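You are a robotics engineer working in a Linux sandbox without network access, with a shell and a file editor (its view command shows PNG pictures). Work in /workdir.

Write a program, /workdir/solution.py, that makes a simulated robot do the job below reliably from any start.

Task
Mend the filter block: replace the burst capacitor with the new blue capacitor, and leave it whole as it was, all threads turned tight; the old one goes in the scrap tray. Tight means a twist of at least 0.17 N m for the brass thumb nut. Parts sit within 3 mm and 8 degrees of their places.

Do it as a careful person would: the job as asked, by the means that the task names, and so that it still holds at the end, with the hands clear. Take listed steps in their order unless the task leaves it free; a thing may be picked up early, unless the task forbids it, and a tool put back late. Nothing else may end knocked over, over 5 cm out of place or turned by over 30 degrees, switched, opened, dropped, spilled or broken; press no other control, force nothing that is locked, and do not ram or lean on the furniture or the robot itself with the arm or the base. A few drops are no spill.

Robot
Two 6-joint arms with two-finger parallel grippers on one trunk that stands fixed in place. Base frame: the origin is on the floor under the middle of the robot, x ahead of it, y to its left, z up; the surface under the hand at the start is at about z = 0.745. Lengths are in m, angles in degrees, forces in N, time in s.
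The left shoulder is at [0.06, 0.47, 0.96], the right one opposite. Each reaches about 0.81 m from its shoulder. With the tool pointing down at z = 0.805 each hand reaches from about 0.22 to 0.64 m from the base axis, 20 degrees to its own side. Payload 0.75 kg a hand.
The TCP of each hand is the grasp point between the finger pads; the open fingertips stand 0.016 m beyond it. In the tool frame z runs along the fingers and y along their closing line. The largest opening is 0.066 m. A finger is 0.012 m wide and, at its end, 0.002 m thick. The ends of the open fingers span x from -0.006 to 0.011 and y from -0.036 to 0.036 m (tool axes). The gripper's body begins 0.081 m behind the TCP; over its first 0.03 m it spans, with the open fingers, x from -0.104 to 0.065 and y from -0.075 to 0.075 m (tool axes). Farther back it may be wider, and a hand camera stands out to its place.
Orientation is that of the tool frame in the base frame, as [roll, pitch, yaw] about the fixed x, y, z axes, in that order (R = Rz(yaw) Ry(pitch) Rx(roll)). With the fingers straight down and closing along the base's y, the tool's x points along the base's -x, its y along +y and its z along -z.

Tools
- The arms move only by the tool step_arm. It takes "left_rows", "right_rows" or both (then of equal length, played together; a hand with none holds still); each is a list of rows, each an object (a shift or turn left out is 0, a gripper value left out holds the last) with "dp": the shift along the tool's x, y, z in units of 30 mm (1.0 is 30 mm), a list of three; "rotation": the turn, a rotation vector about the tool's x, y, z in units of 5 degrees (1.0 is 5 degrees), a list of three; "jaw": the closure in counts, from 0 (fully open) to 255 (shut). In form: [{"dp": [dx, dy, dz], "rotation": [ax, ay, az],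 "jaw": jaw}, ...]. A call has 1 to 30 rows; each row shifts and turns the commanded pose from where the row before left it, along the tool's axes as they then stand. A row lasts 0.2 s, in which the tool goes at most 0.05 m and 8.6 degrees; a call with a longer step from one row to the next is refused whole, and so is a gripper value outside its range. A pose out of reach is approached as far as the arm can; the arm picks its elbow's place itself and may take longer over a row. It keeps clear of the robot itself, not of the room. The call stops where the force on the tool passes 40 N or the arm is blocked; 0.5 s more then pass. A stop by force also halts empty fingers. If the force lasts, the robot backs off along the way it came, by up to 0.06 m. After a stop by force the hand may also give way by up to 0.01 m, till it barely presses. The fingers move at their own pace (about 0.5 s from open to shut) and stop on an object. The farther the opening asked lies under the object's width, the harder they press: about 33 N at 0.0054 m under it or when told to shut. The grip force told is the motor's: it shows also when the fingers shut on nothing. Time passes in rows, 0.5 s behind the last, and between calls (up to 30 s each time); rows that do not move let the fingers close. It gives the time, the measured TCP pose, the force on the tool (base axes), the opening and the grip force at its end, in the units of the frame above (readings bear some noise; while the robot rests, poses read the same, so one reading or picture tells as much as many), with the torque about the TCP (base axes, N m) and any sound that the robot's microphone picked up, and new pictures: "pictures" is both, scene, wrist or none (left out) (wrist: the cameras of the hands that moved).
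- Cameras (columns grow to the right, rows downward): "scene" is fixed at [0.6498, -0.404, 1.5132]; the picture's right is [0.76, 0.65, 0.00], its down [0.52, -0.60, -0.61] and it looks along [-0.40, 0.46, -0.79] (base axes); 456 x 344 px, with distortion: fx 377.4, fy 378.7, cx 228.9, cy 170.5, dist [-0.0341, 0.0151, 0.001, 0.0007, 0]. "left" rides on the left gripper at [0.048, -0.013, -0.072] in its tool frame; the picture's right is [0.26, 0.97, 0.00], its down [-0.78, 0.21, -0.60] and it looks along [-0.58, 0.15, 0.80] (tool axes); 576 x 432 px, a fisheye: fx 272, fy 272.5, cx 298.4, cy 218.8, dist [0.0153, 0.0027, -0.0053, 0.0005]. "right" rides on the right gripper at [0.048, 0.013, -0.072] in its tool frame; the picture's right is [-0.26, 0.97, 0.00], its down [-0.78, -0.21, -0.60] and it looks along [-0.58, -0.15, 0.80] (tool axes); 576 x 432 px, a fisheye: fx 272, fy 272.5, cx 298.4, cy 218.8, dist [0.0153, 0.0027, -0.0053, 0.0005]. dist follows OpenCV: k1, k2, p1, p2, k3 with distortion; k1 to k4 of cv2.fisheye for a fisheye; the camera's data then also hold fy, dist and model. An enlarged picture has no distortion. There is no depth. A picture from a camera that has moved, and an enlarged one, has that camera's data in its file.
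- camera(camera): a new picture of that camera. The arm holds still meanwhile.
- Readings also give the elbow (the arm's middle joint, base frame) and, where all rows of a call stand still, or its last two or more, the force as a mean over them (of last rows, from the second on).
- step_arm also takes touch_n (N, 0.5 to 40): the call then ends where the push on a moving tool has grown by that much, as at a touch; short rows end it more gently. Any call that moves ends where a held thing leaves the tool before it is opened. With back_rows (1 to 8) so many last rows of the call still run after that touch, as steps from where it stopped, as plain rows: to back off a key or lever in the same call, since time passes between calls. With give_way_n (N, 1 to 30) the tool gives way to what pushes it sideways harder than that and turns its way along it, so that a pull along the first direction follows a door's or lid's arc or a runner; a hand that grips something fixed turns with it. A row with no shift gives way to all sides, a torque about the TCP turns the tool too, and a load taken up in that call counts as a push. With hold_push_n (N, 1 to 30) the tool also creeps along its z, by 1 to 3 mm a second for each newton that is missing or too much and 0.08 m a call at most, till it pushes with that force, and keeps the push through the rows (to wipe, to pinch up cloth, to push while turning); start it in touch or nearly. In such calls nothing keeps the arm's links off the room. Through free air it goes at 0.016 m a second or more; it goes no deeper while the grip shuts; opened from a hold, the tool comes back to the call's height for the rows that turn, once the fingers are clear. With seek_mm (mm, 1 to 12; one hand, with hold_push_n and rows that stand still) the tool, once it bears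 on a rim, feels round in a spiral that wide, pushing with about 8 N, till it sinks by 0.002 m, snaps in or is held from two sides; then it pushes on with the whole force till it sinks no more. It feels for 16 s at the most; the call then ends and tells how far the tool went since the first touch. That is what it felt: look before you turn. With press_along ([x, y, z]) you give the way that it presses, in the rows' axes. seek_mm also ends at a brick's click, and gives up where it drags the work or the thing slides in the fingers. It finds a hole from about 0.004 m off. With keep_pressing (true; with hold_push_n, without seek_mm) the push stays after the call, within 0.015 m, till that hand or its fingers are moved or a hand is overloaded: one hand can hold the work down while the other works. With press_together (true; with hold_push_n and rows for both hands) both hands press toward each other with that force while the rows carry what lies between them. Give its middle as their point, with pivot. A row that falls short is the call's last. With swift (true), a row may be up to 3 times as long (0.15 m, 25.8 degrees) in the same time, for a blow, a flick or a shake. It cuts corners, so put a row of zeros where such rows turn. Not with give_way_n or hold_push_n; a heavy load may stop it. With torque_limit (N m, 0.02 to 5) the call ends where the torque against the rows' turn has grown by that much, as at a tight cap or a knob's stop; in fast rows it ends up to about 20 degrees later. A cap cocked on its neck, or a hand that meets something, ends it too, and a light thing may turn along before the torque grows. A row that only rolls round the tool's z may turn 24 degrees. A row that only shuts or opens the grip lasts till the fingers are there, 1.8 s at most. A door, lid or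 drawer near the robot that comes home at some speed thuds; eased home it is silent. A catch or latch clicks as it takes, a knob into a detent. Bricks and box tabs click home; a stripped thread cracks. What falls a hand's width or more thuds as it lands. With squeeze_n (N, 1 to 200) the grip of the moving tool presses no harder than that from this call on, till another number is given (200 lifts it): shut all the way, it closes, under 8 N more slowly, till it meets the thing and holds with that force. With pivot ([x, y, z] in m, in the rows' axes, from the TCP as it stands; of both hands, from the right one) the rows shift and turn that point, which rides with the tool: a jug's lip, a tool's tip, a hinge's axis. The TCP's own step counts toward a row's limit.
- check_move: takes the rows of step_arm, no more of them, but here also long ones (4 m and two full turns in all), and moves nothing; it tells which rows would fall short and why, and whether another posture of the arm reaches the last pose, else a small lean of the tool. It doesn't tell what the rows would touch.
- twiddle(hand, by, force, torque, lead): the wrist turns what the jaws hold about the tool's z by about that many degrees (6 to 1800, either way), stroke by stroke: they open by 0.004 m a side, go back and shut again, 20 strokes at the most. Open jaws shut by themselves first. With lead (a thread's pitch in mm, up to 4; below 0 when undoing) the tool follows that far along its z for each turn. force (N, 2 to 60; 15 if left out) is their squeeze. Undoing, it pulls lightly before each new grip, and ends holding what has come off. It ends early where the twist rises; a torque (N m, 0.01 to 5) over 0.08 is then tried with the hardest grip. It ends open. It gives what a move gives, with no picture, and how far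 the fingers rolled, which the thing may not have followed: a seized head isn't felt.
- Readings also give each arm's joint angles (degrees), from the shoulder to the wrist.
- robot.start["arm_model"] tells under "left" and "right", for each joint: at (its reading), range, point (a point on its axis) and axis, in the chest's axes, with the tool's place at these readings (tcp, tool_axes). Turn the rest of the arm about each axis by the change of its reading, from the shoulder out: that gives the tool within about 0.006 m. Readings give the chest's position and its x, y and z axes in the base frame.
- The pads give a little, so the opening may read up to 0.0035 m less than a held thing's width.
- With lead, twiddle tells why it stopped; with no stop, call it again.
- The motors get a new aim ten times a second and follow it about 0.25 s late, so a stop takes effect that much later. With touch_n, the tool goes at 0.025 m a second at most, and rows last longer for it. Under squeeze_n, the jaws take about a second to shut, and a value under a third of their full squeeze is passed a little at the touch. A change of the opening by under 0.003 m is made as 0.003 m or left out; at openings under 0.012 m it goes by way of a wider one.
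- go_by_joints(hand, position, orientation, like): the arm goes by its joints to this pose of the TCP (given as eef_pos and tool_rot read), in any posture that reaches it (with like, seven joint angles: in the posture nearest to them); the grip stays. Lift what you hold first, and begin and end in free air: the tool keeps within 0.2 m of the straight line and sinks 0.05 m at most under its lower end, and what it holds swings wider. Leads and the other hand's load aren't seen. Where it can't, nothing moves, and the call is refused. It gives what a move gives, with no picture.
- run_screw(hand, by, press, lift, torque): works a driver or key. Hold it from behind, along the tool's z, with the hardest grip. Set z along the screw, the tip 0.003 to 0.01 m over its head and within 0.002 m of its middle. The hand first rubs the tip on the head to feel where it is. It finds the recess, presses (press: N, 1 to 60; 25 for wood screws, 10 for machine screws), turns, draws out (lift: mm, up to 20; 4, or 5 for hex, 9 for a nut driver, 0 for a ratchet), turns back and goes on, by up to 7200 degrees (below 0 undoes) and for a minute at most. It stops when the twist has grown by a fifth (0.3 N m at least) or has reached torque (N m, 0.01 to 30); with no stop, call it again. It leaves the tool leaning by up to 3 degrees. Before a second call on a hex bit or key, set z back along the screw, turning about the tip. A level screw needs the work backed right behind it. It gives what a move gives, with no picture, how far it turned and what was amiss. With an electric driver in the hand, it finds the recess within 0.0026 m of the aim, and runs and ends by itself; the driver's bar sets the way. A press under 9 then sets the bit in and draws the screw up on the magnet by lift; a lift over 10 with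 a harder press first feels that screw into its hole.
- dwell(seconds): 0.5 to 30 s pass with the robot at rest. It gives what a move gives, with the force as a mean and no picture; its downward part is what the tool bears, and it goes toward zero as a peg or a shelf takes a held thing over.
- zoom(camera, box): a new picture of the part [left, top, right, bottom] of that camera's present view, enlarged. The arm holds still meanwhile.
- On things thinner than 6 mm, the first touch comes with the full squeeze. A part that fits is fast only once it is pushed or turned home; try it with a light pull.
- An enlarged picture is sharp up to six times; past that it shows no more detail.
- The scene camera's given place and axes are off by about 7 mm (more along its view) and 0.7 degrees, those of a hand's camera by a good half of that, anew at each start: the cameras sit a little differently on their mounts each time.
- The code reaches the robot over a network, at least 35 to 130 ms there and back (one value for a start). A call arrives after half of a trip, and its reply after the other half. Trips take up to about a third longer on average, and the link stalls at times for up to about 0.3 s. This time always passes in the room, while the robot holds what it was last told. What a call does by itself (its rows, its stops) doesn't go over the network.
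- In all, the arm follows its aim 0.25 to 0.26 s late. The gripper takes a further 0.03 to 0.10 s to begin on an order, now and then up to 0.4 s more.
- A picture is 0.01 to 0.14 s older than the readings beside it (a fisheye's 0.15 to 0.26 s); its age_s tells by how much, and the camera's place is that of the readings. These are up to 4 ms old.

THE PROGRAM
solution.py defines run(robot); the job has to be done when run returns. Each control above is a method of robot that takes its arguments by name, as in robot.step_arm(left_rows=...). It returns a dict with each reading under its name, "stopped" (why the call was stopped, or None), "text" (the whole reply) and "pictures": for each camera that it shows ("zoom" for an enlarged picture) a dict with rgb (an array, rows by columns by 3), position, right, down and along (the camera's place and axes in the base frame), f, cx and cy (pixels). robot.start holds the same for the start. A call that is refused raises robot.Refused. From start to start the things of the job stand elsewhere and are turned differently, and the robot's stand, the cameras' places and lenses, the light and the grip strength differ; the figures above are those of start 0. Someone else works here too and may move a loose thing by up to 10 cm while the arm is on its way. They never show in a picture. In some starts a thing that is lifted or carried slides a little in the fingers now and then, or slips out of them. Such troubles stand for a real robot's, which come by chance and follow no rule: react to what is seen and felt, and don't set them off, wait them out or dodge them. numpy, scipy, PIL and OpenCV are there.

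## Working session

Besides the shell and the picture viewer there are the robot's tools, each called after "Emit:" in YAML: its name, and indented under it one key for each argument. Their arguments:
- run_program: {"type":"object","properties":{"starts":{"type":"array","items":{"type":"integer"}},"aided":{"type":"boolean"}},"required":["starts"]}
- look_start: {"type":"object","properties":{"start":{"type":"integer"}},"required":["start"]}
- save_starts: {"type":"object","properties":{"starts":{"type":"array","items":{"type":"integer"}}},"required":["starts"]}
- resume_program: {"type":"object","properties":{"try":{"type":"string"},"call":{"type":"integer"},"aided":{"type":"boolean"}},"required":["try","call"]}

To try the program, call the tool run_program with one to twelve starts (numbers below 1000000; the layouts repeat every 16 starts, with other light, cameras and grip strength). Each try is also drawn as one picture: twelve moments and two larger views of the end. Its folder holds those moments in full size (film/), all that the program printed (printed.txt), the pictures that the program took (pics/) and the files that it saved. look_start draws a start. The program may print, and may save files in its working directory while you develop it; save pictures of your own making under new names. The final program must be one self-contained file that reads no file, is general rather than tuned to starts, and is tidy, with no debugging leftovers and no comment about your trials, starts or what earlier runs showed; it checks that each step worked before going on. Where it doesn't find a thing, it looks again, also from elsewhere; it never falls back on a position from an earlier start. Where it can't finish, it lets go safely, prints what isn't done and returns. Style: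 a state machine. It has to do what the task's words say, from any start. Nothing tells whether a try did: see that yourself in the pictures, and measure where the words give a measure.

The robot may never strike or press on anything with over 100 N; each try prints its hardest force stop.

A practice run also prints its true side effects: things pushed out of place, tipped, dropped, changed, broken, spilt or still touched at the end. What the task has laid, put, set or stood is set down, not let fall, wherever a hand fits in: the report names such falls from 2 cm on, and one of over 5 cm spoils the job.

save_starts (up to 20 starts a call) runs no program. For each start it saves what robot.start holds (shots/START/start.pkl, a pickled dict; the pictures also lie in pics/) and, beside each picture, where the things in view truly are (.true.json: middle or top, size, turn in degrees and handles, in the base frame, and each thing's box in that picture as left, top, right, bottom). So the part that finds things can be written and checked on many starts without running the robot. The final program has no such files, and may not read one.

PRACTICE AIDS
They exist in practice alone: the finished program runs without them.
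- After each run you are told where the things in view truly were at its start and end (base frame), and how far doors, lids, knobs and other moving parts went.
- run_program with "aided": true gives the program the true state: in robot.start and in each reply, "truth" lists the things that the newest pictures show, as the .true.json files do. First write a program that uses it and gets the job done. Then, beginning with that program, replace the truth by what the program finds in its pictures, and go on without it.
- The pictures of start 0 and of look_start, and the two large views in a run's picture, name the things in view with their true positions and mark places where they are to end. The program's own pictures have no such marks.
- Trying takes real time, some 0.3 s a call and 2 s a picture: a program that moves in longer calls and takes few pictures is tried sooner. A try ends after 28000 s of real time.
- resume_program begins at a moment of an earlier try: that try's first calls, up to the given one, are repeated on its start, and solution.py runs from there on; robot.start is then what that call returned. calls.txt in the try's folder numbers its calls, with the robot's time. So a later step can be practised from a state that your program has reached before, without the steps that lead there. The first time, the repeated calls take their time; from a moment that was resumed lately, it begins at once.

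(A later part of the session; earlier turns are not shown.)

Emit:
run_program:
  starts: [82,83,84,85,86,87,88,89,90,91,92,93]
  aided: true

```text
start 82: the program ran to its end; ended at 530 s after 294 calls; force stops 0; side effects: none; picture: runs/041_start82/film.png
truly, at the start (base frame, m): grey filter cover middle [0.375, 0.03, 0.8], turned -90.0 degrees; blue capacitor middle [0.387, 0.226, 0.768], turned -55.0 degrees; brass thumb nut middle [0.375, 0.094, 0.823], turned -90.0 degrees; brass thumb nut middle [0.375, -0.034, 0.823], turned -90.0 degrees; scrap tray top [0.398, -0.195, 0.761], turned -90.0 degrees; filter block middle [0.403, 0.03, 0.793], turned -90.0 degrees; blackened fuse middle [0.537, 0.215, 0.779], turned -90.0 degrees; filter board middle [0.388, 0.03, 0.761], turned -90.0 degrees; spare preamp valve middle [0.585, 0.245, 0.798], turned -90.0 degrees; scrap tray middle [0.398, -0.195, 0.769], turned -90.0 degrees; valve rack middle [0.565, 0.3, 0.756], turned -90.0 degrees; spare rectifier valve middle [0.58, 0.36, 0.815], turned -90.0 degrees; speaker plug middle [0.528, -0.17, 0.752], turned -177.0 degrees; spare power valve middle [0.58, 0.42, 0.817], turned -90.0 degrees; dummy load middle [0.608, -0.09, 0.781], turned -90.0 degrees; test button middle [0.717, 0.205, 0.822], slid to -0.0 (shut 0.0, open 0.002)
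truly, at the end (base frame, m): grey filter cover middle [0.313, 0.243, 0.775], turned -89.0 degrees; blue capacitor middle [0.375, 0.066, 0.797], turned -90.0 degrees; blue capacitor middle [0.404, 0.257, 0.768], turned -89.0 degrees; blue capacitor middle [0.375, -0.01, 0.797], turned -90.0 degrees; brass thumb nut middle [0.297, 0.051, 0.762], turned 173.0 degrees; brass thumb nut middle [0.296, -0.001, 0.762], turned 142.0 degrees; burst capacitor middle [0.418, -0.211, 0.772], turned -61.0 degrees; scrap tray top [0.399, -0.196, 0.761], turned -90.0 degrees; scrap tray middle [0.399, -0.196, 0.769], turned -90.0 degrees; speaker lead middle [0.574, -0.315, 0.748]; valve rack middle [0.565, 0.3, 0.756], turned -90.0 degrees; speaker plug middle [0.528, -0.17, 0.752], turned -177.0 degrees; amplifier cord middle [0.661, -0.328, 0.768]; filter block middle [0.403, 0.028, 0.793], turned -90.0 degrees; filter board middle [0.388, 0.029, 0.761], turned -90.0 degrees; rectifier valve middle [0.637, -0.647, 0.833], turned -91.0 degrees
truly, parts that move: test button slides from 0 (shut) to 2 (open) mm: -0 at the start, -0 to -0 on the way, -0 at the end; bench outlet switch turns from -12 (shut) to 12 (open) degrees: -12 at the start, -12 to -12 on the way, -12 at the end; valve type knob turns from -50 (shut) to 100 (open) degrees: -0 at the start, -0 to -0 on the way, -0 at the end
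seat_new: the new capacitor does not snap into its clips
seat_new: the new capacitor does not snap into its clips
seat_new: the new capacitor does not snap into its clips
seat_new: the new capacitor does not snap into its clips
seat_new: the new capacitor does not snap into its clips
seat_new: the new capacitor does not snap into its clips
Not done: the new capacitor is not in its clips
Not done: the cover is not on the block
Not done: the left nut is not tight
Not done: the right nut is not tight

start 83: the program ran to its end; ended at 677 s after 367 calls; force stops 0; side effects: none; picture: runs/041_start83/film.png
truly, at the start (base frame, m): grey filter cover middle [0.425, 0.08, 0.8], turned -90.0 degrees; blue capacitor middle [0.344, 0.152, 0.768], turned -86.0 degrees; brass thumb nut middle [0.425, 0.144, 0.823], turned -90.0 degrees; brass thumb nut middle [0.425, 0.016, 0.823], turned -90.0 degrees; scrap tray top [0.448, -0.145, 0.761], turned -90.0 degrees; scrap tray middle [0.448, -0.145, 0.769], turned -90.0 degrees; filter block middle [0.453, 0.08, 0.793], turned -90.0 degrees; filter board middle [0.438, 0.08, 0.761], turned -90.0 degrees; speaker plug middle [0.578, -0.12, 0.752], turned -177.0 degrees; dummy load middle [0.657, -0.04, 0.781], turned -90.0 degrees; speaker lead middle [0.624, -0.265, 0.748]; spare preamp valve middle [0.635, 0.295, 0.798], turned -90.0 degrees
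truly, at the end (base frame, m): grey filter cover middle [0.425, 0.08, 0.8], turned -90.0 degrees; brass thumb nut middle [0.424, 0.145, 0.823], turned 98.0 degrees; brass thumb nut middle [0.424, 0.017, 0.823], turned 116.0 degrees; burst capacitor middle [0.424, -0.132, 0.772], turned -150.0 degrees; scrap tray top [0.447, -0.145, 0.761], turned -90.0 degrees; scrap tray middle [0.447, -0.145, 0.769], turned -90.0 degrees; spare power valve middle [0.63, 0.47, 0.817], turned -90.0 degrees; valve rack middle [0.615, 0.35, 0.756], turned -90.0 degrees; filter block middle [0.452, 0.081, 0.793], turned -90.0 degrees; filter board middle [0.438, 0.08, 0.761], turned -90.0 degrees; speaker lead middle [0.624, -0.265, 0.748]
truly, parts that move: test button slides from 0 (shut) to 2 (open) mm: -0 at the start, -0 to -0 on the way, -0 at the end; valve type knob turns from -50 (shut) to 100 (open) degrees: -0 at the start, -0 to -0 on the way, -0 at the end; bench outlet switch turns from -12 (shut) to 12 (open) degrees: -12 at the start, -12 to -12 on the way, -12 at the end

start 84: the program ran to its end; ended at 727 s after 391 calls; force stops 0; side effects: none; picture: runs/041_start84/film.png
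truly, at the start (base frame, m): grey filter cover middle [0.425, -0.02, 0.8], turned -90.0 degrees; blue capacitor middle [0.411, 0.216, 0.768], turned 60.0 degrees; brass thumb nut middle [0.425, 0.044, 0.823], turned -90.0 degrees; brass thumb nut middle [0.425, -0.084, 0.823], turned -90.0 degrees; scrap tray top [0.448, -0.245, 0.761], turned -90.0 degrees; filter block middle [0.453, -0.02, 0.793], turned -90.0 degrees; filter board middle [0.438, -0.02, 0.761], turned -90.0 degrees; scrap tray middle [0.448, -0.245, 0.769], turned -90.0 degrees; spare preamp valve middle [0.635, 0.195, 0.798], turned -90.0 degrees; spare rectifier valve middle [0.63, 0.31, 0.815], turned -90.0 degrees; valve rack middle [0.615, 0.25, 0.756], turned -90.0 degrees; speaker plug middle [0.578, -0.22, 0.752], turned -177.0 degrees; spare power valve middle [0.63, 0.37, 0.817], turned -90.0 degrees; dummy load middle [0.657, -0.14, 0.781], turned -90.0 degrees; test button middle [0.767, 0.155, 0.822], slid to -0.0 (shut 0.0, open 0.002); valve type knob middle [0.761, 0.27, 0.829], turned to -0.0 degrees (shut -50.0, open 100.0)
truly, at the end (base frame, m): grey filter cover middle [0.424, -0.021, 0.8], turned -90.0 degrees; brass thumb nut middle [0.424, 0.043, 0.823], turned 129.0 degrees; brass thumb nut middle [0.424, -0.085, 0.823], turned -25.0 degrees; burst capacitor middle [0.423, -0.259, 0.772], turned -61.0 degrees; scrap tray top [0.448, -0.246, 0.761], turned -90.0 degrees; scrap tray middle [0.448, -0.246, 0.769], turned -90.0 degrees; spare power valve middle [0.63, 0.37, 0.817], turned -90.0 degrees; spare rectifier valve middle [0.63, 0.31, 0.815], turned -90.0 degrees; speaker plug middle [0.578, -0.22, 0.752], turned -177.0 degrees; speaker lead middle [0.624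, -0.365, 0.748]; valve rack middle [0.615, 0.25, 0.756], turned -90.0 degrees; glass beaker middle [0.68, 0.455, 0.8], turned -90.0 degrees; spare preamp valve middle [0.635, 0.195, 0.798], turned -90.0 degrees; filter block middle [0.452, -0.021, 0.793], turned -90.0 degrees; filter board middle [0.438, -0.021, 0.761], turned -90.0 degrees
truly, parts that move: test button slides from 0 (shut) to 2 (open) mm: -0 at the start, -0 to -0 on the way, -0 at the end; valve type knob turns from -50 (shut) to 100 (open) degrees: -0 at the start, -0 to -0 on the way, -0 at the end; bench outlet switch turns from -12 (shut) to 12 (open) degrees: -12 at the start, -12 to -12 on the way, -12 at the end
put_aside: the right hand was stopped: stopped in row 1 (right hand): the held thing left the tool; the commanded pose is now the measured one

start 85: the program ran to its end; ended at 664 s after 355 calls; force stops 0; side effects: none; picture: runs/041_start85/film.png
truly, at the start (base frame, m): grey filter cover middle [0.375, 0.13, 0.8], turned -90.0 degrees; blue capacitor middle [0.34, 0.267, 0.768], turned 44.0 degrees; brass thumb nut middle [0.375, 0.194, 0.823], turned -90.0 degrees; brass thumb nut middle [0.375, 0.066, 0.823], turned -90.0 degrees; scrap tray top [0.398, -0.095, 0.761], turned -90.0 degrees; scrap tray middle [0.398, -0.095, 0.769], turned -90.0 degrees; filter block middle [0.403, 0.13, 0.793], turned -90.0 degrees; filter board middle [0.388, 0.13, 0.761], turned -90.0 degrees; speaker plug middle [0.528, -0.07, 0.752], turned -177.0 degrees; dummy load middle [0.608, 0.01, 0.781], turned -90.0 degrees; spare preamp valve middle [0.585, 0.345, 0.798], turned -90.0 degrees; spare rectifier valve middle [0.58, 0.46, 0.815], turned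 -90.0 degrees; valve rack middle [0.565, 0.4, 0.756], turned -90.0 degrees; speaker lead middle [0.574, -0.215, 0.748]; spare power valve middle [0.58, 0.52, 0.817], turned -90.0 degrees; amplifier plug middle [0.705, 0.122, 0.793], turned -90.0 degrees
truly, at the end (base frame, m): grey filter cover middle [0.375, 0.129, 0.8], turned -90.0 degrees; brass thumb nut middle [0.374, 0.193, 0.823], turned 149.0 degrees; brass thumb nut middle [0.374, 0.065, 0.823], turned 126.0 degrees; burst capacitor middle [0.37, -0.078, 0.772], turned -150.0 degrees; scrap tray top [0.398, -0.095, 0.761], turned -90.0 degrees; blackened fuse middle [0.537, 0.315, 0.779], turned -90.0 degrees; spare preamp valve middle [0.585, 0.345, 0.798], turned -90.0 degrees; filter block middle [0.402, 0.129, 0.793], turned -90.0 degrees; valve rack middle [0.565, 0.4, 0.756], turned -90.0 degrees; filter board middle [0.388, 0.13, 0.761], turned -90.0 degrees; rectifier retainer middle [0.623, -0.538, 0.857], turned to -0.0 degrees (shut 0.0, open 14.0); scrap tray middle [0.398, -0.095, 0.769], turned -90.0 degrees; speaker lead middle [0.574, -0.215, 0.748]; rectifier valve middle [0.637, -0.547, 0.833], turned -91.0 degrees; left power valve retainer middle [0.622, -0.604, 0.857], turned to -0.0 degrees (shut 0.0, open 14.0); power valve middle [0.636, -0.613, 0.831], turned -91.0 degrees
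truly, parts that move: test button slides from 0 (shut) to 2 (open) mm: -0 at the start, -0 to -0 on the way, -0 at the end; valve type knob turns from -50 (shut) to 100 (open) degrees: -0 at the start, -0 to -0 on the way, -0 at the end; bench outlet switch turns from -12 (shut) to 12 (open) degrees: -12 at the start, -12 to -12 on the way, -12 at the end; rectifier retainer turns from 0 (shut) to 14 (open) degrees: -0 at the start, -0 to -0 on the way, -0 at the end; amplifier power switch turns from -18 (shut) to 18 (open) degrees: -18 at the start, -18 to -18 on the way, -18 at the end; left power valve retainer turns from 0 (shut) to 14 (open) degrees: -0 at the start, -0 to -0 on the way, -0 at the end

start 86: the program ran to its end; ended at 736 s after 396 calls; force stops 0; side effects: none; picture: runs/041_start86/film.png
truly, at the start (base frame, m): grey filter cover middle [0.425, 0.03, 0.8], turned -90.0 degrees; blue capacitor middle [0.35, 0.137, 0.768], turned -171.0 degrees; brass thumb nut middle [0.425, 0.094, 0.823], turned -90.0 degrees; brass thumb nut middle [0.425, -0.034, 0.823], turned -90.0 degrees; scrap tray top [0.448, -0.195, 0.761], turned -90.0 degrees; filter block middle [0.453, 0.03, 0.793], turned -90.0 degrees; filter board middle [0.438, 0.03, 0.761], turned -90.0 degrees; blackened fuse middle [0.587, 0.215, 0.779], turned -90.0 degrees; spare preamp valve middle [0.635, 0.245, 0.798], turned -90.0 degrees; scrap tray middle [0.448, -0.195, 0.769], turned -90.0 degrees; valve rack middle [0.615, 0.3, 0.756], turned -90.0 degrees; spare rectifier valve middle [0.63, 0.36, 0.815], turned -90.0 degrees; speaker plug middle [0.578, -0.17, 0.752], turned -177.0 degrees; test button middle [0.767, 0.205, 0.822], slid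 to -0.0 (shut 0.0, open 0.002); dummy load middle [0.658, -0.09, 0.781], turned -90.0 degrees; bench outlet switch middle [0.759, 0.1, 0.784], turned to -12.0 degrees (shut -12.0, open 12.0)
truly, at the end (base frame, m): grey filter cover middle [0.423, 0.03, 0.8], turned -90.0 degrees; brass thumb nut middle [0.424, 0.093, 0.823], turned 85.0 degrees; brass thumb nut middle [0.424, -0.035, 0.823], turned 112.0 degrees; burst capacitor middle [0.465, -0.211, 0.772], turned 120.0 degrees; scrap tray top [0.448, -0.195, 0.761], turned -90.0 degrees; scrap tray middle [0.448, -0.195, 0.769], turned -90.0 degrees; spare rectifier valve middle [0.63, 0.36, 0.815], turned -90.0 degrees; blackened fuse middle [0.587, 0.215, 0.779], turned -90.0 degrees; valve rack middle [0.615, 0.3, 0.756], turned -90.0 degrees; spare preamp valve middle [0.635, 0.245, 0.798], turned -90.0 degrees; speaker lead middle [0.624, -0.315, 0.748]; speaker plug middle [0.578, -0.17, 0.752], turned -177.0 degrees; filter block middle [0.452, 0.029, 0.793], turned -90.0 degrees
truly, parts that move: test button slides from 0 (shut) to 2 (open) mm: -0 at the start, -0 to -0 on the way, -0 at the end; bench outlet switch turns from -12 (shut) to 12 (open) degrees: -12 at the start, -12 to -12 on the way, -12 at the end; valve type knob turns from -50 (shut) to 100 (open) degrees: -0 at the start, -0 to -0 on the way, -0 at the end
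put_aside: the left nut is not in the fingers
seat_nut: the left nut is not in the fingers

start 87: the program ran to its end; ended at 707 s after 369 calls; force stops 0; side effects: none; picture: runs/041_start87/film.png
truly, at the start (base frame, m): grey filter cover middle [0.375, -0.02, 0.8], turned -90.0 degrees; blue capacitor middle [0.356, 0.11, 0.768], turned 76.0 degrees; brass thumb nut middle [0.375, 0.044, 0.823], turned -90.0 degrees; brass thumb nut middle [0.375, -0.084, 0.823], turned -90.0 degrees; scrap tray top [0.398, -0.245, 0.761], turned -90.0 degrees; scrap tray middle [0.398, -0.245, 0.769], turned -90.0 degrees; filter block middle [0.403, -0.02, 0.793], turned -90.0 degrees; filter board middle [0.388, -0.02, 0.761], turned -90.0 degrees; speaker plug middle [0.528, -0.22, 0.752], turned -177.0 degrees; dummy load middle [0.607, -0.14, 0.781], turned -90.0 degrees; blackened fuse middle [0.537, 0.165, 0.779], turned -90.0 degrees; glass fuse middle [0.537, 0.21, 0.779], turned -90.0 degrees; spare preamp valve middle [0.585, 0.195, 0.798], turned -90.0 degrees; spare rectifier valve middle [0.58, 0.31, 0.815], turned -90.0 degrees; valve rack middle [0.565, 0.25, 0.756], turned -90.0 degrees; speaker lead middle [0.574, -0.365, 0.748]
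truly, at the end (base frame, m): grey filter cover middle [0.375, -0.022, 0.8], turned -90.0 degrees; brass thumb nut middle [0.374, 0.043, 0.823], turned 127.0 degrees; brass thumb nut middle [0.374, -0.085, 0.823], turned 158.0 degrees; burst capacitor middle [0.418, -0.259, 0.772], turned -60.0 degrees; scrap tray top [0.398, -0.246, 0.761], turned -90.0 degrees; scrap tray middle [0.398, -0.246, 0.769], turned -90.0 degrees; spare power valve middle [0.58, 0.37, 0.817], turned -90.0 degrees; spare rectifier valve middle [0.58, 0.31, 0.815], turned -90.0 degrees; speaker plug middle [0.528, -0.22, 0.752], turned -177.0 degrees; speaker lead middle [0.574, -0.365, 0.748]; glass fuse middle [0.537, 0.21, 0.779], turned -90.0 degrees; valve rack middle [0.565, 0.25, 0.756], turned -90.0 degrees; glass beaker middle [0.63, 0.455, 0.8], turned -90.0 degrees; blackened fuse middle [0.537, 0.165, 0.779], turned -90.0 degrees; spare preamp valve middle [0.585, 0.195, 0.798], turned -90.0 degrees; paint brush middle [0.57, 0.64, 0.753], turned -82.0 degrees
truly, parts that move: test button slides from 0 (shut) to 2 (open) mm: -0 at the start, -0 to -0 on the way, -0 at the end; bench outlet switch turns from -12 (shut) to 12 (open) degrees: -12 at the start, -12 to -12 on the way, -12 at the end; valve type knob turns from -50 (shut) to 100 (open) degrees: -0 at the start, -0 to -0 on the way, -0 at the end

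start 88: the program ran to its end; ended at 793 s after 418 calls; force stops 0; side effects: none; picture: runs/041_start88/film.png
truly, at the start (base frame, m): grey filter cover middle [0.375, 0.03, 0.8], turned -90.0 degrees; blue capacitor middle [0.293, 0.071, 0.768], turned -38.0 degrees; brass thumb nut middle [0.375, 0.094, 0.823], turned -90.0 degrees; brass thumb nut middle [0.375, -0.034, 0.823], turned -90.0 degrees; scrap tray top [0.398, -0.195, 0.761], turned -90.0 degrees; scrap tray middle [0.398, -0.195, 0.769], turned -90.0 degrees; speaker plug middle [0.528, -0.17, 0.752], turned -177.0 degrees; filter block middle [0.403, 0.03, 0.793], turned -90.0 degrees; filter board middle [0.388, 0.03, 0.761], turned -90.0 degrees; dummy load middle [0.607, -0.09, 0.781], turned -90.0 degrees; speaker lead middle [0.574, -0.315, 0.748]; blackened fuse middle [0.537, 0.215, 0.779], turned -90.0 degrees; glass fuse middle [0.537, 0.26, 0.779], turned -90.0 degrees; spare preamp valve middle [0.585, 0.245, 0.798], turned -90.0 degrees; amplifier cord middle [0.661, -0.328, 0.768]; amplifier plug middle [0.705, 0.022, 0.793], turned -90.0 degrees
truly, at the end (base frame, m): grey filter cover middle [0.375, 0.028, 0.8], turned -90.0 degrees; brass thumb nut middle [0.374, 0.093, 0.823], turned 126.0 degrees; brass thumb nut middle [0.374, -0.035, 0.823], turned 142.0 degrees; burst capacitor middle [0.417, -0.207, 0.772], turned -60.0 degrees; scrap tray top [0.398, -0.195, 0.761], turned -90.0 degrees; scrap tray middle [0.398, -0.195, 0.769], turned -90.0 degrees; spare rectifier valve middle [0.58, 0.36, 0.815], turned -90.0 degrees; valve rack middle [0.565, 0.3, 0.756], turned -90.0 degrees; blackened fuse middle [0.537, 0.215, 0.779], turned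 -90.0 degrees; speaker lead middle [0.574, -0.315, 0.748]; spare preamp valve middle [0.585, 0.245, 0.798], turned -90.0 degrees; speaker plug middle [0.528, -0.17, 0.752], turned -177.0 degrees; amplifier cord middle [0.661, -0.328, 0.768]; filter block middle [0.402, 0.029, 0.793], turned -90.0 degrees; filter board middle [0.388, 0.03, 0.761], turned -90.0 degrees; valve type knob middle [0.711, 0.32, 0.829], turned to -0.0 degrees (shut -50.0, open 100.0)
truly, parts that move: test button slides from 0 (shut) to 2 (open) mm: -0 at the start, -0 to -0 on the way, -0 at the end; bench outlet switch turns from -12 (shut) to 12 (open) degrees: -12 at the start, -12 to -12 on the way, -12 at the end; valve type knob turns from -50 (shut) to 100 (open) degrees: -0 at the start, -0 to -0 on the way, -0 at the end; rectifier retainer turns from 0 (shut) to 14 (open) degrees: -0 at the start, -0 to -0 on the way, -0 at the end
put_aside: the cover is not in the fingers
put_aside: the left hand was stopped: stopped in row 9 (left hand): the held thing left the tool; the commanded pose is now the measured one

start 89: the program ran to its end; ended at 685 s after 373 calls; force stops 0; side effects: none; picture: runs/041_start89/film.png
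truly, at the start (base frame, m): grey filter cover middle [0.425, 0.18, 0.8], turned -90.0 degrees; blue capacitor middle [0.344, 0.121, 0.768], turned -176.0 degrees; brass thumb nut middle [0.425, 0.244, 0.823], turned -90.0 degrees; brass thumb nut middle [0.425, 0.116, 0.823], turned -90.0 degrees; scrap tray top [0.448, -0.045, 0.761], turned -90.0 degrees; scrap tray middle [0.448, -0.045, 0.769], turned -90.0 degrees; filter block middle [0.453, 0.18, 0.793], turned -90.0 degrees; filter board middle [0.438, 0.18, 0.761], turned -90.0 degrees; speaker plug middle [0.578, -0.02, 0.752], turned -177.0 degrees; spare preamp valve middle [0.635, 0.395, 0.798], turned -90.0 degrees; dummy load middle [0.658, 0.06, 0.781], turned -90.0 degrees; spare rectifier valve middle [0.63, 0.51, 0.815], turned -90.0 degrees; valve rack middle [0.615, 0.45, 0.756], turned -90.0 degrees; speaker lead middle [0.624, -0.165, 0.748]; test button middle [0.767, 0.355, 0.822], slid to -0.0 (shut 0.0, open 0.002); bench outlet switch middle [0.759, 0.25, 0.784], turned to -12.0 degrees (shut -12.0, open 12.0)
truly, at the end (base frame, m): grey filter cover middle [0.424, 0.179, 0.8], turned -90.0 degrees; brass thumb nut middle [0.424, 0.244, 0.823], turned 145.0 degrees; brass thumb nut middle [0.424, 0.116, 0.823], turned 160.0 degrees; burst capacitor middle [0.421, -0.025, 0.772], turned -150.0 degrees; scrap tray top [0.448, -0.045, 0.761], turned -90.0 degrees; filter block middle [0.452, 0.18, 0.793], turned -90.0 degrees; filter board middle [0.438, 0.18, 0.761], turned -90.0 degrees; spare preamp valve middle [0.635, 0.395, 0.798], turned -90.0 degrees; valve rack middle [0.615, 0.45, 0.756], turned -90.0 degrees; spare power valve middle [0.63, 0.57, 0.817], turned -90.0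 degrees; rectifier retainer middle [0.673, -0.487, 0.857], turned to -0.0 degrees (shut 0.0, open 14.0); scrap tray middle [0.448, -0.045, 0.769], turned -90.0 degrees; fuse cap middle [0.644, -0.6, 0.896], turned -91.0 degrees; left power valve retainer middle [0.672, -0.554, 0.857], turned to -0.0 degrees (shut 0.0, open 14.0); rectifier valve middle [0.687, -0.497, 0.833], turned -91.0 degrees
truly, parts that move: test button slides from 0 (shut) to 2 (open) mm: -0 at the start, -0 to -0 on the way, -0 at the end; bench outlet switch turns from -12 (shut) to 12 (open) degrees: -12 at the start, -12 to -12 on the way, -12 at the end; valve type knob turns from -50 (shut) to 100 (open) degrees: -0 at the start, -0 to -0 on the way, -0 at the end; rectifier retainer turns from 0 (shut) to 14 (open) degrees: -0 at the start, -0 to -0 on the way, -0 at the end; left power valve retainer turns from 0 (shut) to 14 (open) degrees: -0 at the start, -0 to -0 on the way, -0 at the end

start 90: the program ran to its end; ended at 687 s after 360 calls; force stops 0; side effects: none; picture: runs/041_start90/film.png
truly, at the start (base frame, m): grey filter cover middle [0.425, 0.13, 0.8], turned -90.0 degrees; blue capacitor middle [0.411, 0.294, 0.768], turned -63.0 degrees; brass thumb nut middle [0.425, 0.194, 0.823], turned -90.0 degrees; brass thumb nut middle [0.425, 0.066, 0.823], turned -90.0 degrees; scrap tray top [0.448, -0.095, 0.761], turned -90.0 degrees; scrap tray middle [0.448, -0.095, 0.769], turned -90.0 degrees; filter block middle [0.453, 0.13, 0.793], turned -90.0 degrees; filter board middle [0.438, 0.13, 0.761], turned -90.0 degrees; speaker plug middle [0.578, -0.07, 0.752], turned -177.0 degrees; spare rectifier valve middle [0.63, 0.46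, 0.815], turned -90.0 degrees; spare preamp valve middle [0.635, 0.345, 0.798], turned -90.0 degrees; dummy load middle [0.658, 0.01, 0.781], turned -90.0 degrees; spare power valve middle [0.63, 0.52, 0.817], turned -90.0 degrees; valve rack middle [0.615, 0.4, 0.756], turned -90.0 degrees; speaker lead middle [0.624, -0.215, 0.748]; valve type knob middle [0.761, 0.42, 0.829], turned to -0.0 degrees (shut -50.0, open 100.0)
truly, at the end (base frame, m): grey filter cover middle [0.424, 0.13, 0.8], turned -91.0 degrees; brass thumb nut middle [0.424, 0.193, 0.823], turned 157.0 degrees; brass thumb nut middle [0.424, 0.065, 0.823], turned 126.0 degrees; burst capacitor middle [0.427, -0.093, 0.772], turned -151.0 degrees; scrap tray top [0.448, -0.095, 0.761], turned -90.0 degrees; filter block middle [0.452, 0.129, 0.793], turned -90.0 degrees; filter board middle [0.438, 0.13, 0.761], turned -90.0 degrees; spare preamp valve middle [0.635, 0.345, 0.798], turned -90.0 degrees; valve rack middle [0.615, 0.4, 0.756], turned -90.0 degrees; spare power valve middle [0.63, 0.52, 0.817], turned -90.0 degrees; scrap tray middle [0.448, -0.095, 0.769], turned -90.0 degrees; rectifier retainer middle [0.673, -0.538, 0.857], turned to -0.0 degrees (shut 0.0, open 14.0); fuse cap middle [0.644, -0.65, 0.896], turned -91.0 degrees; speaker lead middle [0.624, -0.215, 0.748]; rectifier valve middle [0.687, -0.547, 0.833], turned -91.0 degrees; left power valve retainer middle [0.672, -0.604, 0.857], turned to -0.0 degrees (shut 0.0, open 14.0)
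truly, parts that move: valve type knob turns from -50 (shut) to 100 (open) degrees: -0 at the start, -0 to -0 on the way, -0 at the end; test button slides from 0 (shut) to 2 (open) mm: -0 at the start, -0 to -0 on the way, -0 at the end; bench outlet switch turns from -12 (shut) to 12 (open) degrees: -12 at the start, -12 to -12 on the way, -12 at the end; rectifier retainer turns from 0 (shut) to 14 (open) degrees: -0 at the start, -0 to -0 on the way, -0 at the end; left power valve retainer turns from 0 (shut) to 14 (open) degrees: -0 at the start, -0 to -0 on the way, -0 at the end

start 91: the program ran to its end; ended at 709 s after 373 calls; force stops 0; side effects: none; picture: runs/041_start91/film.png
truly, at the start (base frame, m): grey filter cover middle [0.375, 0.08, 0.8], turned -90.0 degrees; blue capacitor middle [0.294, 0.128, 0.768], turned 177.0 degrees; brass thumb nut middle [0.375, 0.144, 0.823], turned -90.0 degrees; brass thumb nut middle [0.375, 0.016, 0.823], turned -90.0 degrees; scrap tray top [0.398, -0.145, 0.761], turned -90.0 degrees; filter block middle [0.403, 0.08, 0.793], turned -90.0 degrees; scrap tray middle [0.398, -0.145, 0.769], turned -90.0 degrees; filter board middle [0.388, 0.08, 0.761], turned -90.0 degrees; spare preamp valve middle [0.585, 0.295, 0.798], turned -90.0 degrees; speaker plug middle [0.528, -0.12, 0.752], turned -177.0 degrees; spare rectifier valve middle [0.58, 0.41, 0.815], turned -90.0 degrees; valve rack middle [0.565, 0.35, 0.756], turned -90.0 degrees; dummy load middle [0.607, -0.04, 0.781], turned -90.0 degrees; test button middle [0.717, 0.255, 0.822], slid to -0.0 (shut 0.0, open 0.002); valve type knob middle [0.711, 0.37, 0.829], turned to -0.0 degrees (shut -50.0, open 100.0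); speaker lead middle [0.574, -0.265, 0.748]
truly, at the end (base frame, m): grey filter cover middle [0.375, 0.079, 0.8], turned -90.0 degrees; brass thumb nut middle [0.374, 0.143, 0.823], turned 130.0 degrees; brass thumb nut middle [0.374, 0.015, 0.823], turned 128.0 degrees; burst capacitor middle [0.415, -0.162, 0.772], turned 120.0 degrees; scrap tray top [0.398, -0.145, 0.761], turned -90.0 degrees; scrap tray middle [0.398, -0.145, 0.769], turned -90.0 degrees; valve rack middle [0.565, 0.35, 0.756], turned -90.0 degrees; spare preamp valve middle [0.585, 0.295, 0.798], turned -90.0 degrees; speaker lead middle [0.574, -0.265, 0.748]; filter block middle [0.402, 0.079, 0.793], turned -90.0 degrees; filter board middle [0.388, 0.08, 0.761], turned -90.0 degrees; rectifier retainer middle [0.623, -0.588, 0.857], turned to -0.0 degrees (shut 0.0, open 14.0); speaker plug middle [0.528, -0.12, 0.752], turned -177.0 degrees; rectifier valve middle [0.637, -0.597, 0.833], turned -91.0 degrees; amplifier cord middle [0.661, -0.278, 0.768]
truly, parts that move: test button slides from 0 (shut) to 2 (open) mm: -0 at the start, -0 to -0 on the way, -0 at the end; valve type knob turns from -50 (shut) to 100 (open) degrees: -0 at the start, -0 to -0 on the way, -0 at the end; bench outlet switch turns from -12 (shut) to 12 (open) degrees: -12 at the start, -12 to -12 on the way, -12 at the end; rectifier retainer turns from 0 (shut) to 14 (open) degrees: -0 at the start, -0 to -0 on the way, -0 at the end

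start 92: the program ran to its end; ended at 700 s after 373 calls; force stops 0; side effects: none; picture: runs/041_start92/film.png
truly, at the start (base frame, m): grey filter cover middle [0.375, -0.02, 0.8], turned -90.0 degrees; blue capacitor middle [0.339, 0.173, 0.768], turned 1.0 degrees; brass thumb nut middle [0.375, 0.044, 0.823], turned -90.0 degrees; brass thumb nut middle [0.375, -0.084, 0.823], turned -90.0 degrees; scrap tray top [0.398, -0.245, 0.761], turned -90.0 degrees; scrap tray middle [0.398, -0.245, 0.769], turned -90.0 degrees; filter block middle [0.403, -0.02, 0.793], turned -90.0 degrees; filter board middle [0.388, -0.02, 0.761], turned -90.0 degrees; speaker plug middle [0.528, -0.22, 0.752], turned -177.0 degrees; spare preamp valve middle [0.585, 0.195, 0.798], turned -90.0 degrees; spare rectifier valve middle [0.58, 0.31, 0.815], turned -90.0 degrees; dummy load middle [0.608, -0.14, 0.781], turned -90.0 degrees; valve rack middle [0.565, 0.25, 0.756], turned -90.0 degrees; spare power valve middle [0.58, 0.37, 0.817], turned -90.0 degrees; speaker lead middle [0.574, -0.365, 0.748]; test button middle [0.717, 0.155, 0.822], slid to -0.0 (shut 0.0, open 0.002)
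truly, at the end (base frame, m): grey filter cover middle [0.374, -0.021, 0.8], turned -90.0 degrees; brass thumb nut middle [0.374, 0.043, 0.823], turned 125.0 degrees; brass thumb nut middle [0.374, -0.085, 0.823], turned 155.0 degrees; burst capacitor middle [0.42, -0.26, 0.772], turned -60.0 degrees; scrap tray top [0.398, -0.245, 0.761], turned -90.0 degrees; scrap tray middle [0.398, -0.245, 0.769], turned -90.0 degrees; spare power valve middle [0.58, 0.37, 0.817], turned -90.0 degrees; spare rectifier valve middle [0.58, 0.31, 0.815], turned -90.0 degrees; glass fuse middle [0.537, 0.21, 0.779], turned -90.0 degrees; speaker plug middle [0.528, -0.22, 0.752], turned -177.0 degrees; speaker lead middle [0.574, -0.365, 0.748]; valve rack middle [0.565, 0.25, 0.756], turned -90.0 degrees; blackened fuse middle [0.537, 0.165, 0.779], turned -90.0 degrees; spare preamp valve middle [0.585, 0.195, 0.798], turned -90.0 degrees; glass beaker middle [0.63, 0.455, 0.8], turned -90.0 degrees; amplifier cord middle [0.661, -0.378, 0.768]
truly, parts that move: test button slides from 0 (shut) to 2 (open) mm: -0 at the start, -0 to -0 on the way, -0 at the end; valve type knob turns from -50 (shut) to 100 (open) degrees: -0 at the start, -0 to -0 on the way, -0 at the end; bench outlet switch turns from -12 (shut) to 12 (open) degrees: -12 at the start, -12 to -12 on the way, -12 at the end

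start 93: the program ran to its end; ended at 755 s after 396 calls; force stops 0; side effects: none; picture: runs/041_start93/film.png
truly, at the start (base frame, m): grey filter cover middle [0.425, 0.03, 0.8], turned -90.0 degrees; blue capacitor middle [0.347, 0.036, 0.768], turned -103.0 degrees; brass thumb nut middle [0.425, 0.094, 0.823], turned -90.0 degrees; brass thumb nut middle [0.425, -0.034, 0.823], turned -90.0 degrees; scrap tray top [0.448, -0.195, 0.761], turned -90.0 degrees; filter block middle [0.453, 0.03, 0.793], turned -90.0 degrees; filter board middle [0.438, 0.03, 0.761], turned -90.0 degrees; spare preamp valve middle [0.635, 0.245, 0.798], turned -90.0 degrees; valve rack middle [0.615, 0.3, 0.756], turned -90.0 degrees; spare rectifier valve middle [0.63, 0.36, 0.815], turned -90.0 degrees; scrap tray middle [0.448, -0.195, 0.769], turned -90.0 degrees; dummy load middle [0.658, -0.09, 0.781], turned -90.0 degrees; test button middle [0.767, 0.205, 0.822], slid to -0.0 (shut 0.0, open 0.002); bench outlet switch middle [0.759, 0.1, 0.784], turned to -12.0 degrees (shut -12.0, open 12.0); amplifier plug middle [0.755, 0.022, 0.793], turned -90.0 degrees; valve type knob middle [0.761, 0.32, 0.829], turned to -0.0 degrees (shut -50.0, open 100.0)
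truly, at the end (base frame, m): grey filter cover middle [0.425, 0.028, 0.8], turned -90.0 degrees; brass thumb nut middle [0.424, 0.093, 0.823], turned 128.0 degrees; brass thumb nut middle [0.424, -0.035, 0.823], turned 160.0 degrees; burst capacitor middle [0.466, -0.21, 0.772], turned 120.0 degrees; scrap tray top [0.448, -0.195, 0.761], turned -90.0 degrees; scrap tray middle [0.448, -0.195, 0.769], turned -90.0 degrees; spare rectifier valve middle [0.63, 0.36, 0.815], turned -90.0 degrees; glass fuse middle [0.587, 0.26, 0.779], turned -90.0 degrees; blackened fuse middle [0.587, 0.215, 0.779], turned -90.0 degrees; valve rack middle [0.615, 0.3, 0.756], turned -90.0 degrees; speaker lead middle [0.624, -0.315, 0.748]; spare preamp valve middle [0.635, 0.245, 0.798], turned -90.0 degrees; speaker plug middle [0.578, -0.17, 0.752], turned -177.0 degrees; filter block middle [0.452, 0.029, 0.793], turned -90.0 degrees; filter board middle [0.438, 0.03, 0.761], turned -90.0 degrees
truly, parts that move: test button slides from 0 (shut) to 2 (open) mm: -0 at the start, -0 to -0 on the way, -0 at the end; bench outlet switch turns from -12 (shut) to 12 (open) degrees: -12 at the start, -12 to -12 on the way, -12 at the end; valve type knob turns from -50 (shut) to 100 (open) degrees: -0 at the start, -0 to -0 on the way, -0 at the end; valve tester switch turns from -12 (shut) to 12 (open) degrees: -12 at the start, -12 to -12 on the way, -12 at the end
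put_aside: the left hand was stopped: stopped in row 4 (left hand): the held thing left the tool; the commanded pose is now the measured one
put_aside: the left nut is not in the fingers
```

```bash
cd /workdir && ls && wc -l src/*.py && python3 dev/sum.py 041
```

```text
dev
pics
runs
shots
solution.py
src
start0
  126 src/10_geometry.py
  307 src/20_pictures.py
  257 src/30_parts.py
  286 src/40_arm.py
  388 src/50_bench.py
  307 src/60_job.py
 1671 total
041_start82 t=530 real 1335 cpu 61 gr0 un8 pa50 un59 pa103 pa111 i137 so140 ct166 sn169 r197 sn199 r214 sn216 r230 sn232 r245 sn247 r263 sn265 gu281 f291
   
   !! t=394 seat_new: the new capacitor does not snap into its clips
   
   !! t=415 seat_new: the new capacitor does not snap into its clips
   
   !! t=436 seat_new: the new capacitor does not snap into its clips
   
   !! t=455 seat_new: the new capacitor does not snap into its clips
   
   !! t=478 seat_new: the new capacitor does not snap into its clips
   
   !! t=501 seat_new: the new capacitor does not snap into its clips
   
   !! t=521 Not done: the new capacitor is not in its clips
   
   !! t=521 Not done: the cover is not on the block
   
   !! t=521 Not done: the left nut is not tight
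   
   !! t=521 Not done: the right nut is not tight
  
041_start83 t=677 real 1535 cpu 53 gr0 un8 pa48 un57 pa97 pa106 i129 so132 ct153 sn157 sc183 sn212 tn242 sn292 tn319 f364
   seek@238(18s) seek@315(5s)
041_start84 t=727 real 1672 cpu 75 gr0 un8 pa50 un59 pa100 r102 pa108 pa128 i151 so155 ct176 sn179 sc206 sn234 tn265 sn322 tn345 f389
   STOP@102 
   !! t=224 put_aside: the right hand was stopped: stopped in row 1 (right hand): the held thing left the tool; the commanded pose is now the measured one
   seek@261(7s)
041_start85 t=664 real 1516 cpu 55 gr0 un8 pa49 un58 pa100 pa109 i129 so132 ct152 sn156 sc183 sn215 tn236 sn283 tn308 f353
   
041_start86 t=736 real 1746 cpu 66 gr0 un8 pa47 r50 un54 pa64 un73 pa112 pa121 i143 so146 ct168 sn171 sc200 sn229 r238 sn243 tn269 sn314 tn338 f392
   
   !! t=120 put_aside: the left nut is not in the fingers
   F20@156:lift STOP@238 
   !! t=462 seat_nut: the left nut is not in the fingers
  
041_start87 t=707 real 1600 cpu 59 gr0 un9 pa52 un60 pa101 pa110 i132 so136 ct160 sn163 sc191 sn222 tn248 sn295 tn323 f366
   seek@244(5s) seek@319(18s)
041_start88 t=793 real 1770 cpu 78 gr0 un9 pa54 un63 pa105 pa114 r126 pa128 r142 pa143 i168 so171 ct193 sn196 sc224 sn261 tn285 sn331 tn360 f414
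   STOP@126 
   !! t=282 put_aside: the cover is not in the fingers
   STOP@142 
   !! t=321 put_aside: the left hand was stopped: stopped in row 9 (left hand): the held thing left the tool; the commanded pose is now the measured one
   seek@281(5s) seek@356(18s)
041_start89 t=684 real 1528 cpu 53 gr0 un8 pa48 un56 pa99 pa109 i129 so132 ct154 sn158 sc186 sn219 tn243 sn290 tn318 f371
   seek@210(15s)
041_start90 t=687 real 1570 cpu 53 gr0 un8 pa47 un56 pa93 pa102 i123 so126 ct150 sn154 sc179 sn211 tn242 sn287 tn311 f358
   seek@202(19s) seek@238(17s)
041_start91 t=709 real 1599 cpu 61 gr0 un12 pa51 un60 pa102 pa111 i134 so137 ct161 sn164 sc192 sn224 tn244 sn292 tn316 f370
   F23@148:lift seek@215(19s)
041_start92 t=700 real 1596 cpu 55 gr0 un8 pa48 un57 pa97 pa106 i130 so133 ct153 sn156 sc185 sn216 tn251 sn300 tn323 f370
   seek@247(7s)
041_start93 t=754 real 1753 cpu 86 gr0 un8 pa47 r50 pa54 r62 pa66 un82 pa123 pa131 i153 so156 ct177 sn180 sc208 sn241 tn266 sn309 tn345 f394
   STOP@50 SND@50:thud 
   !! t=120 put_aside: the left hand was stopped: stopped in row 4 (left hand): the held thing left the tool; the commanded pose is now the measured one
   STOP@62 
   !! t=153 put_aside: the left nut is not in the fingers
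   unseen:#173
```

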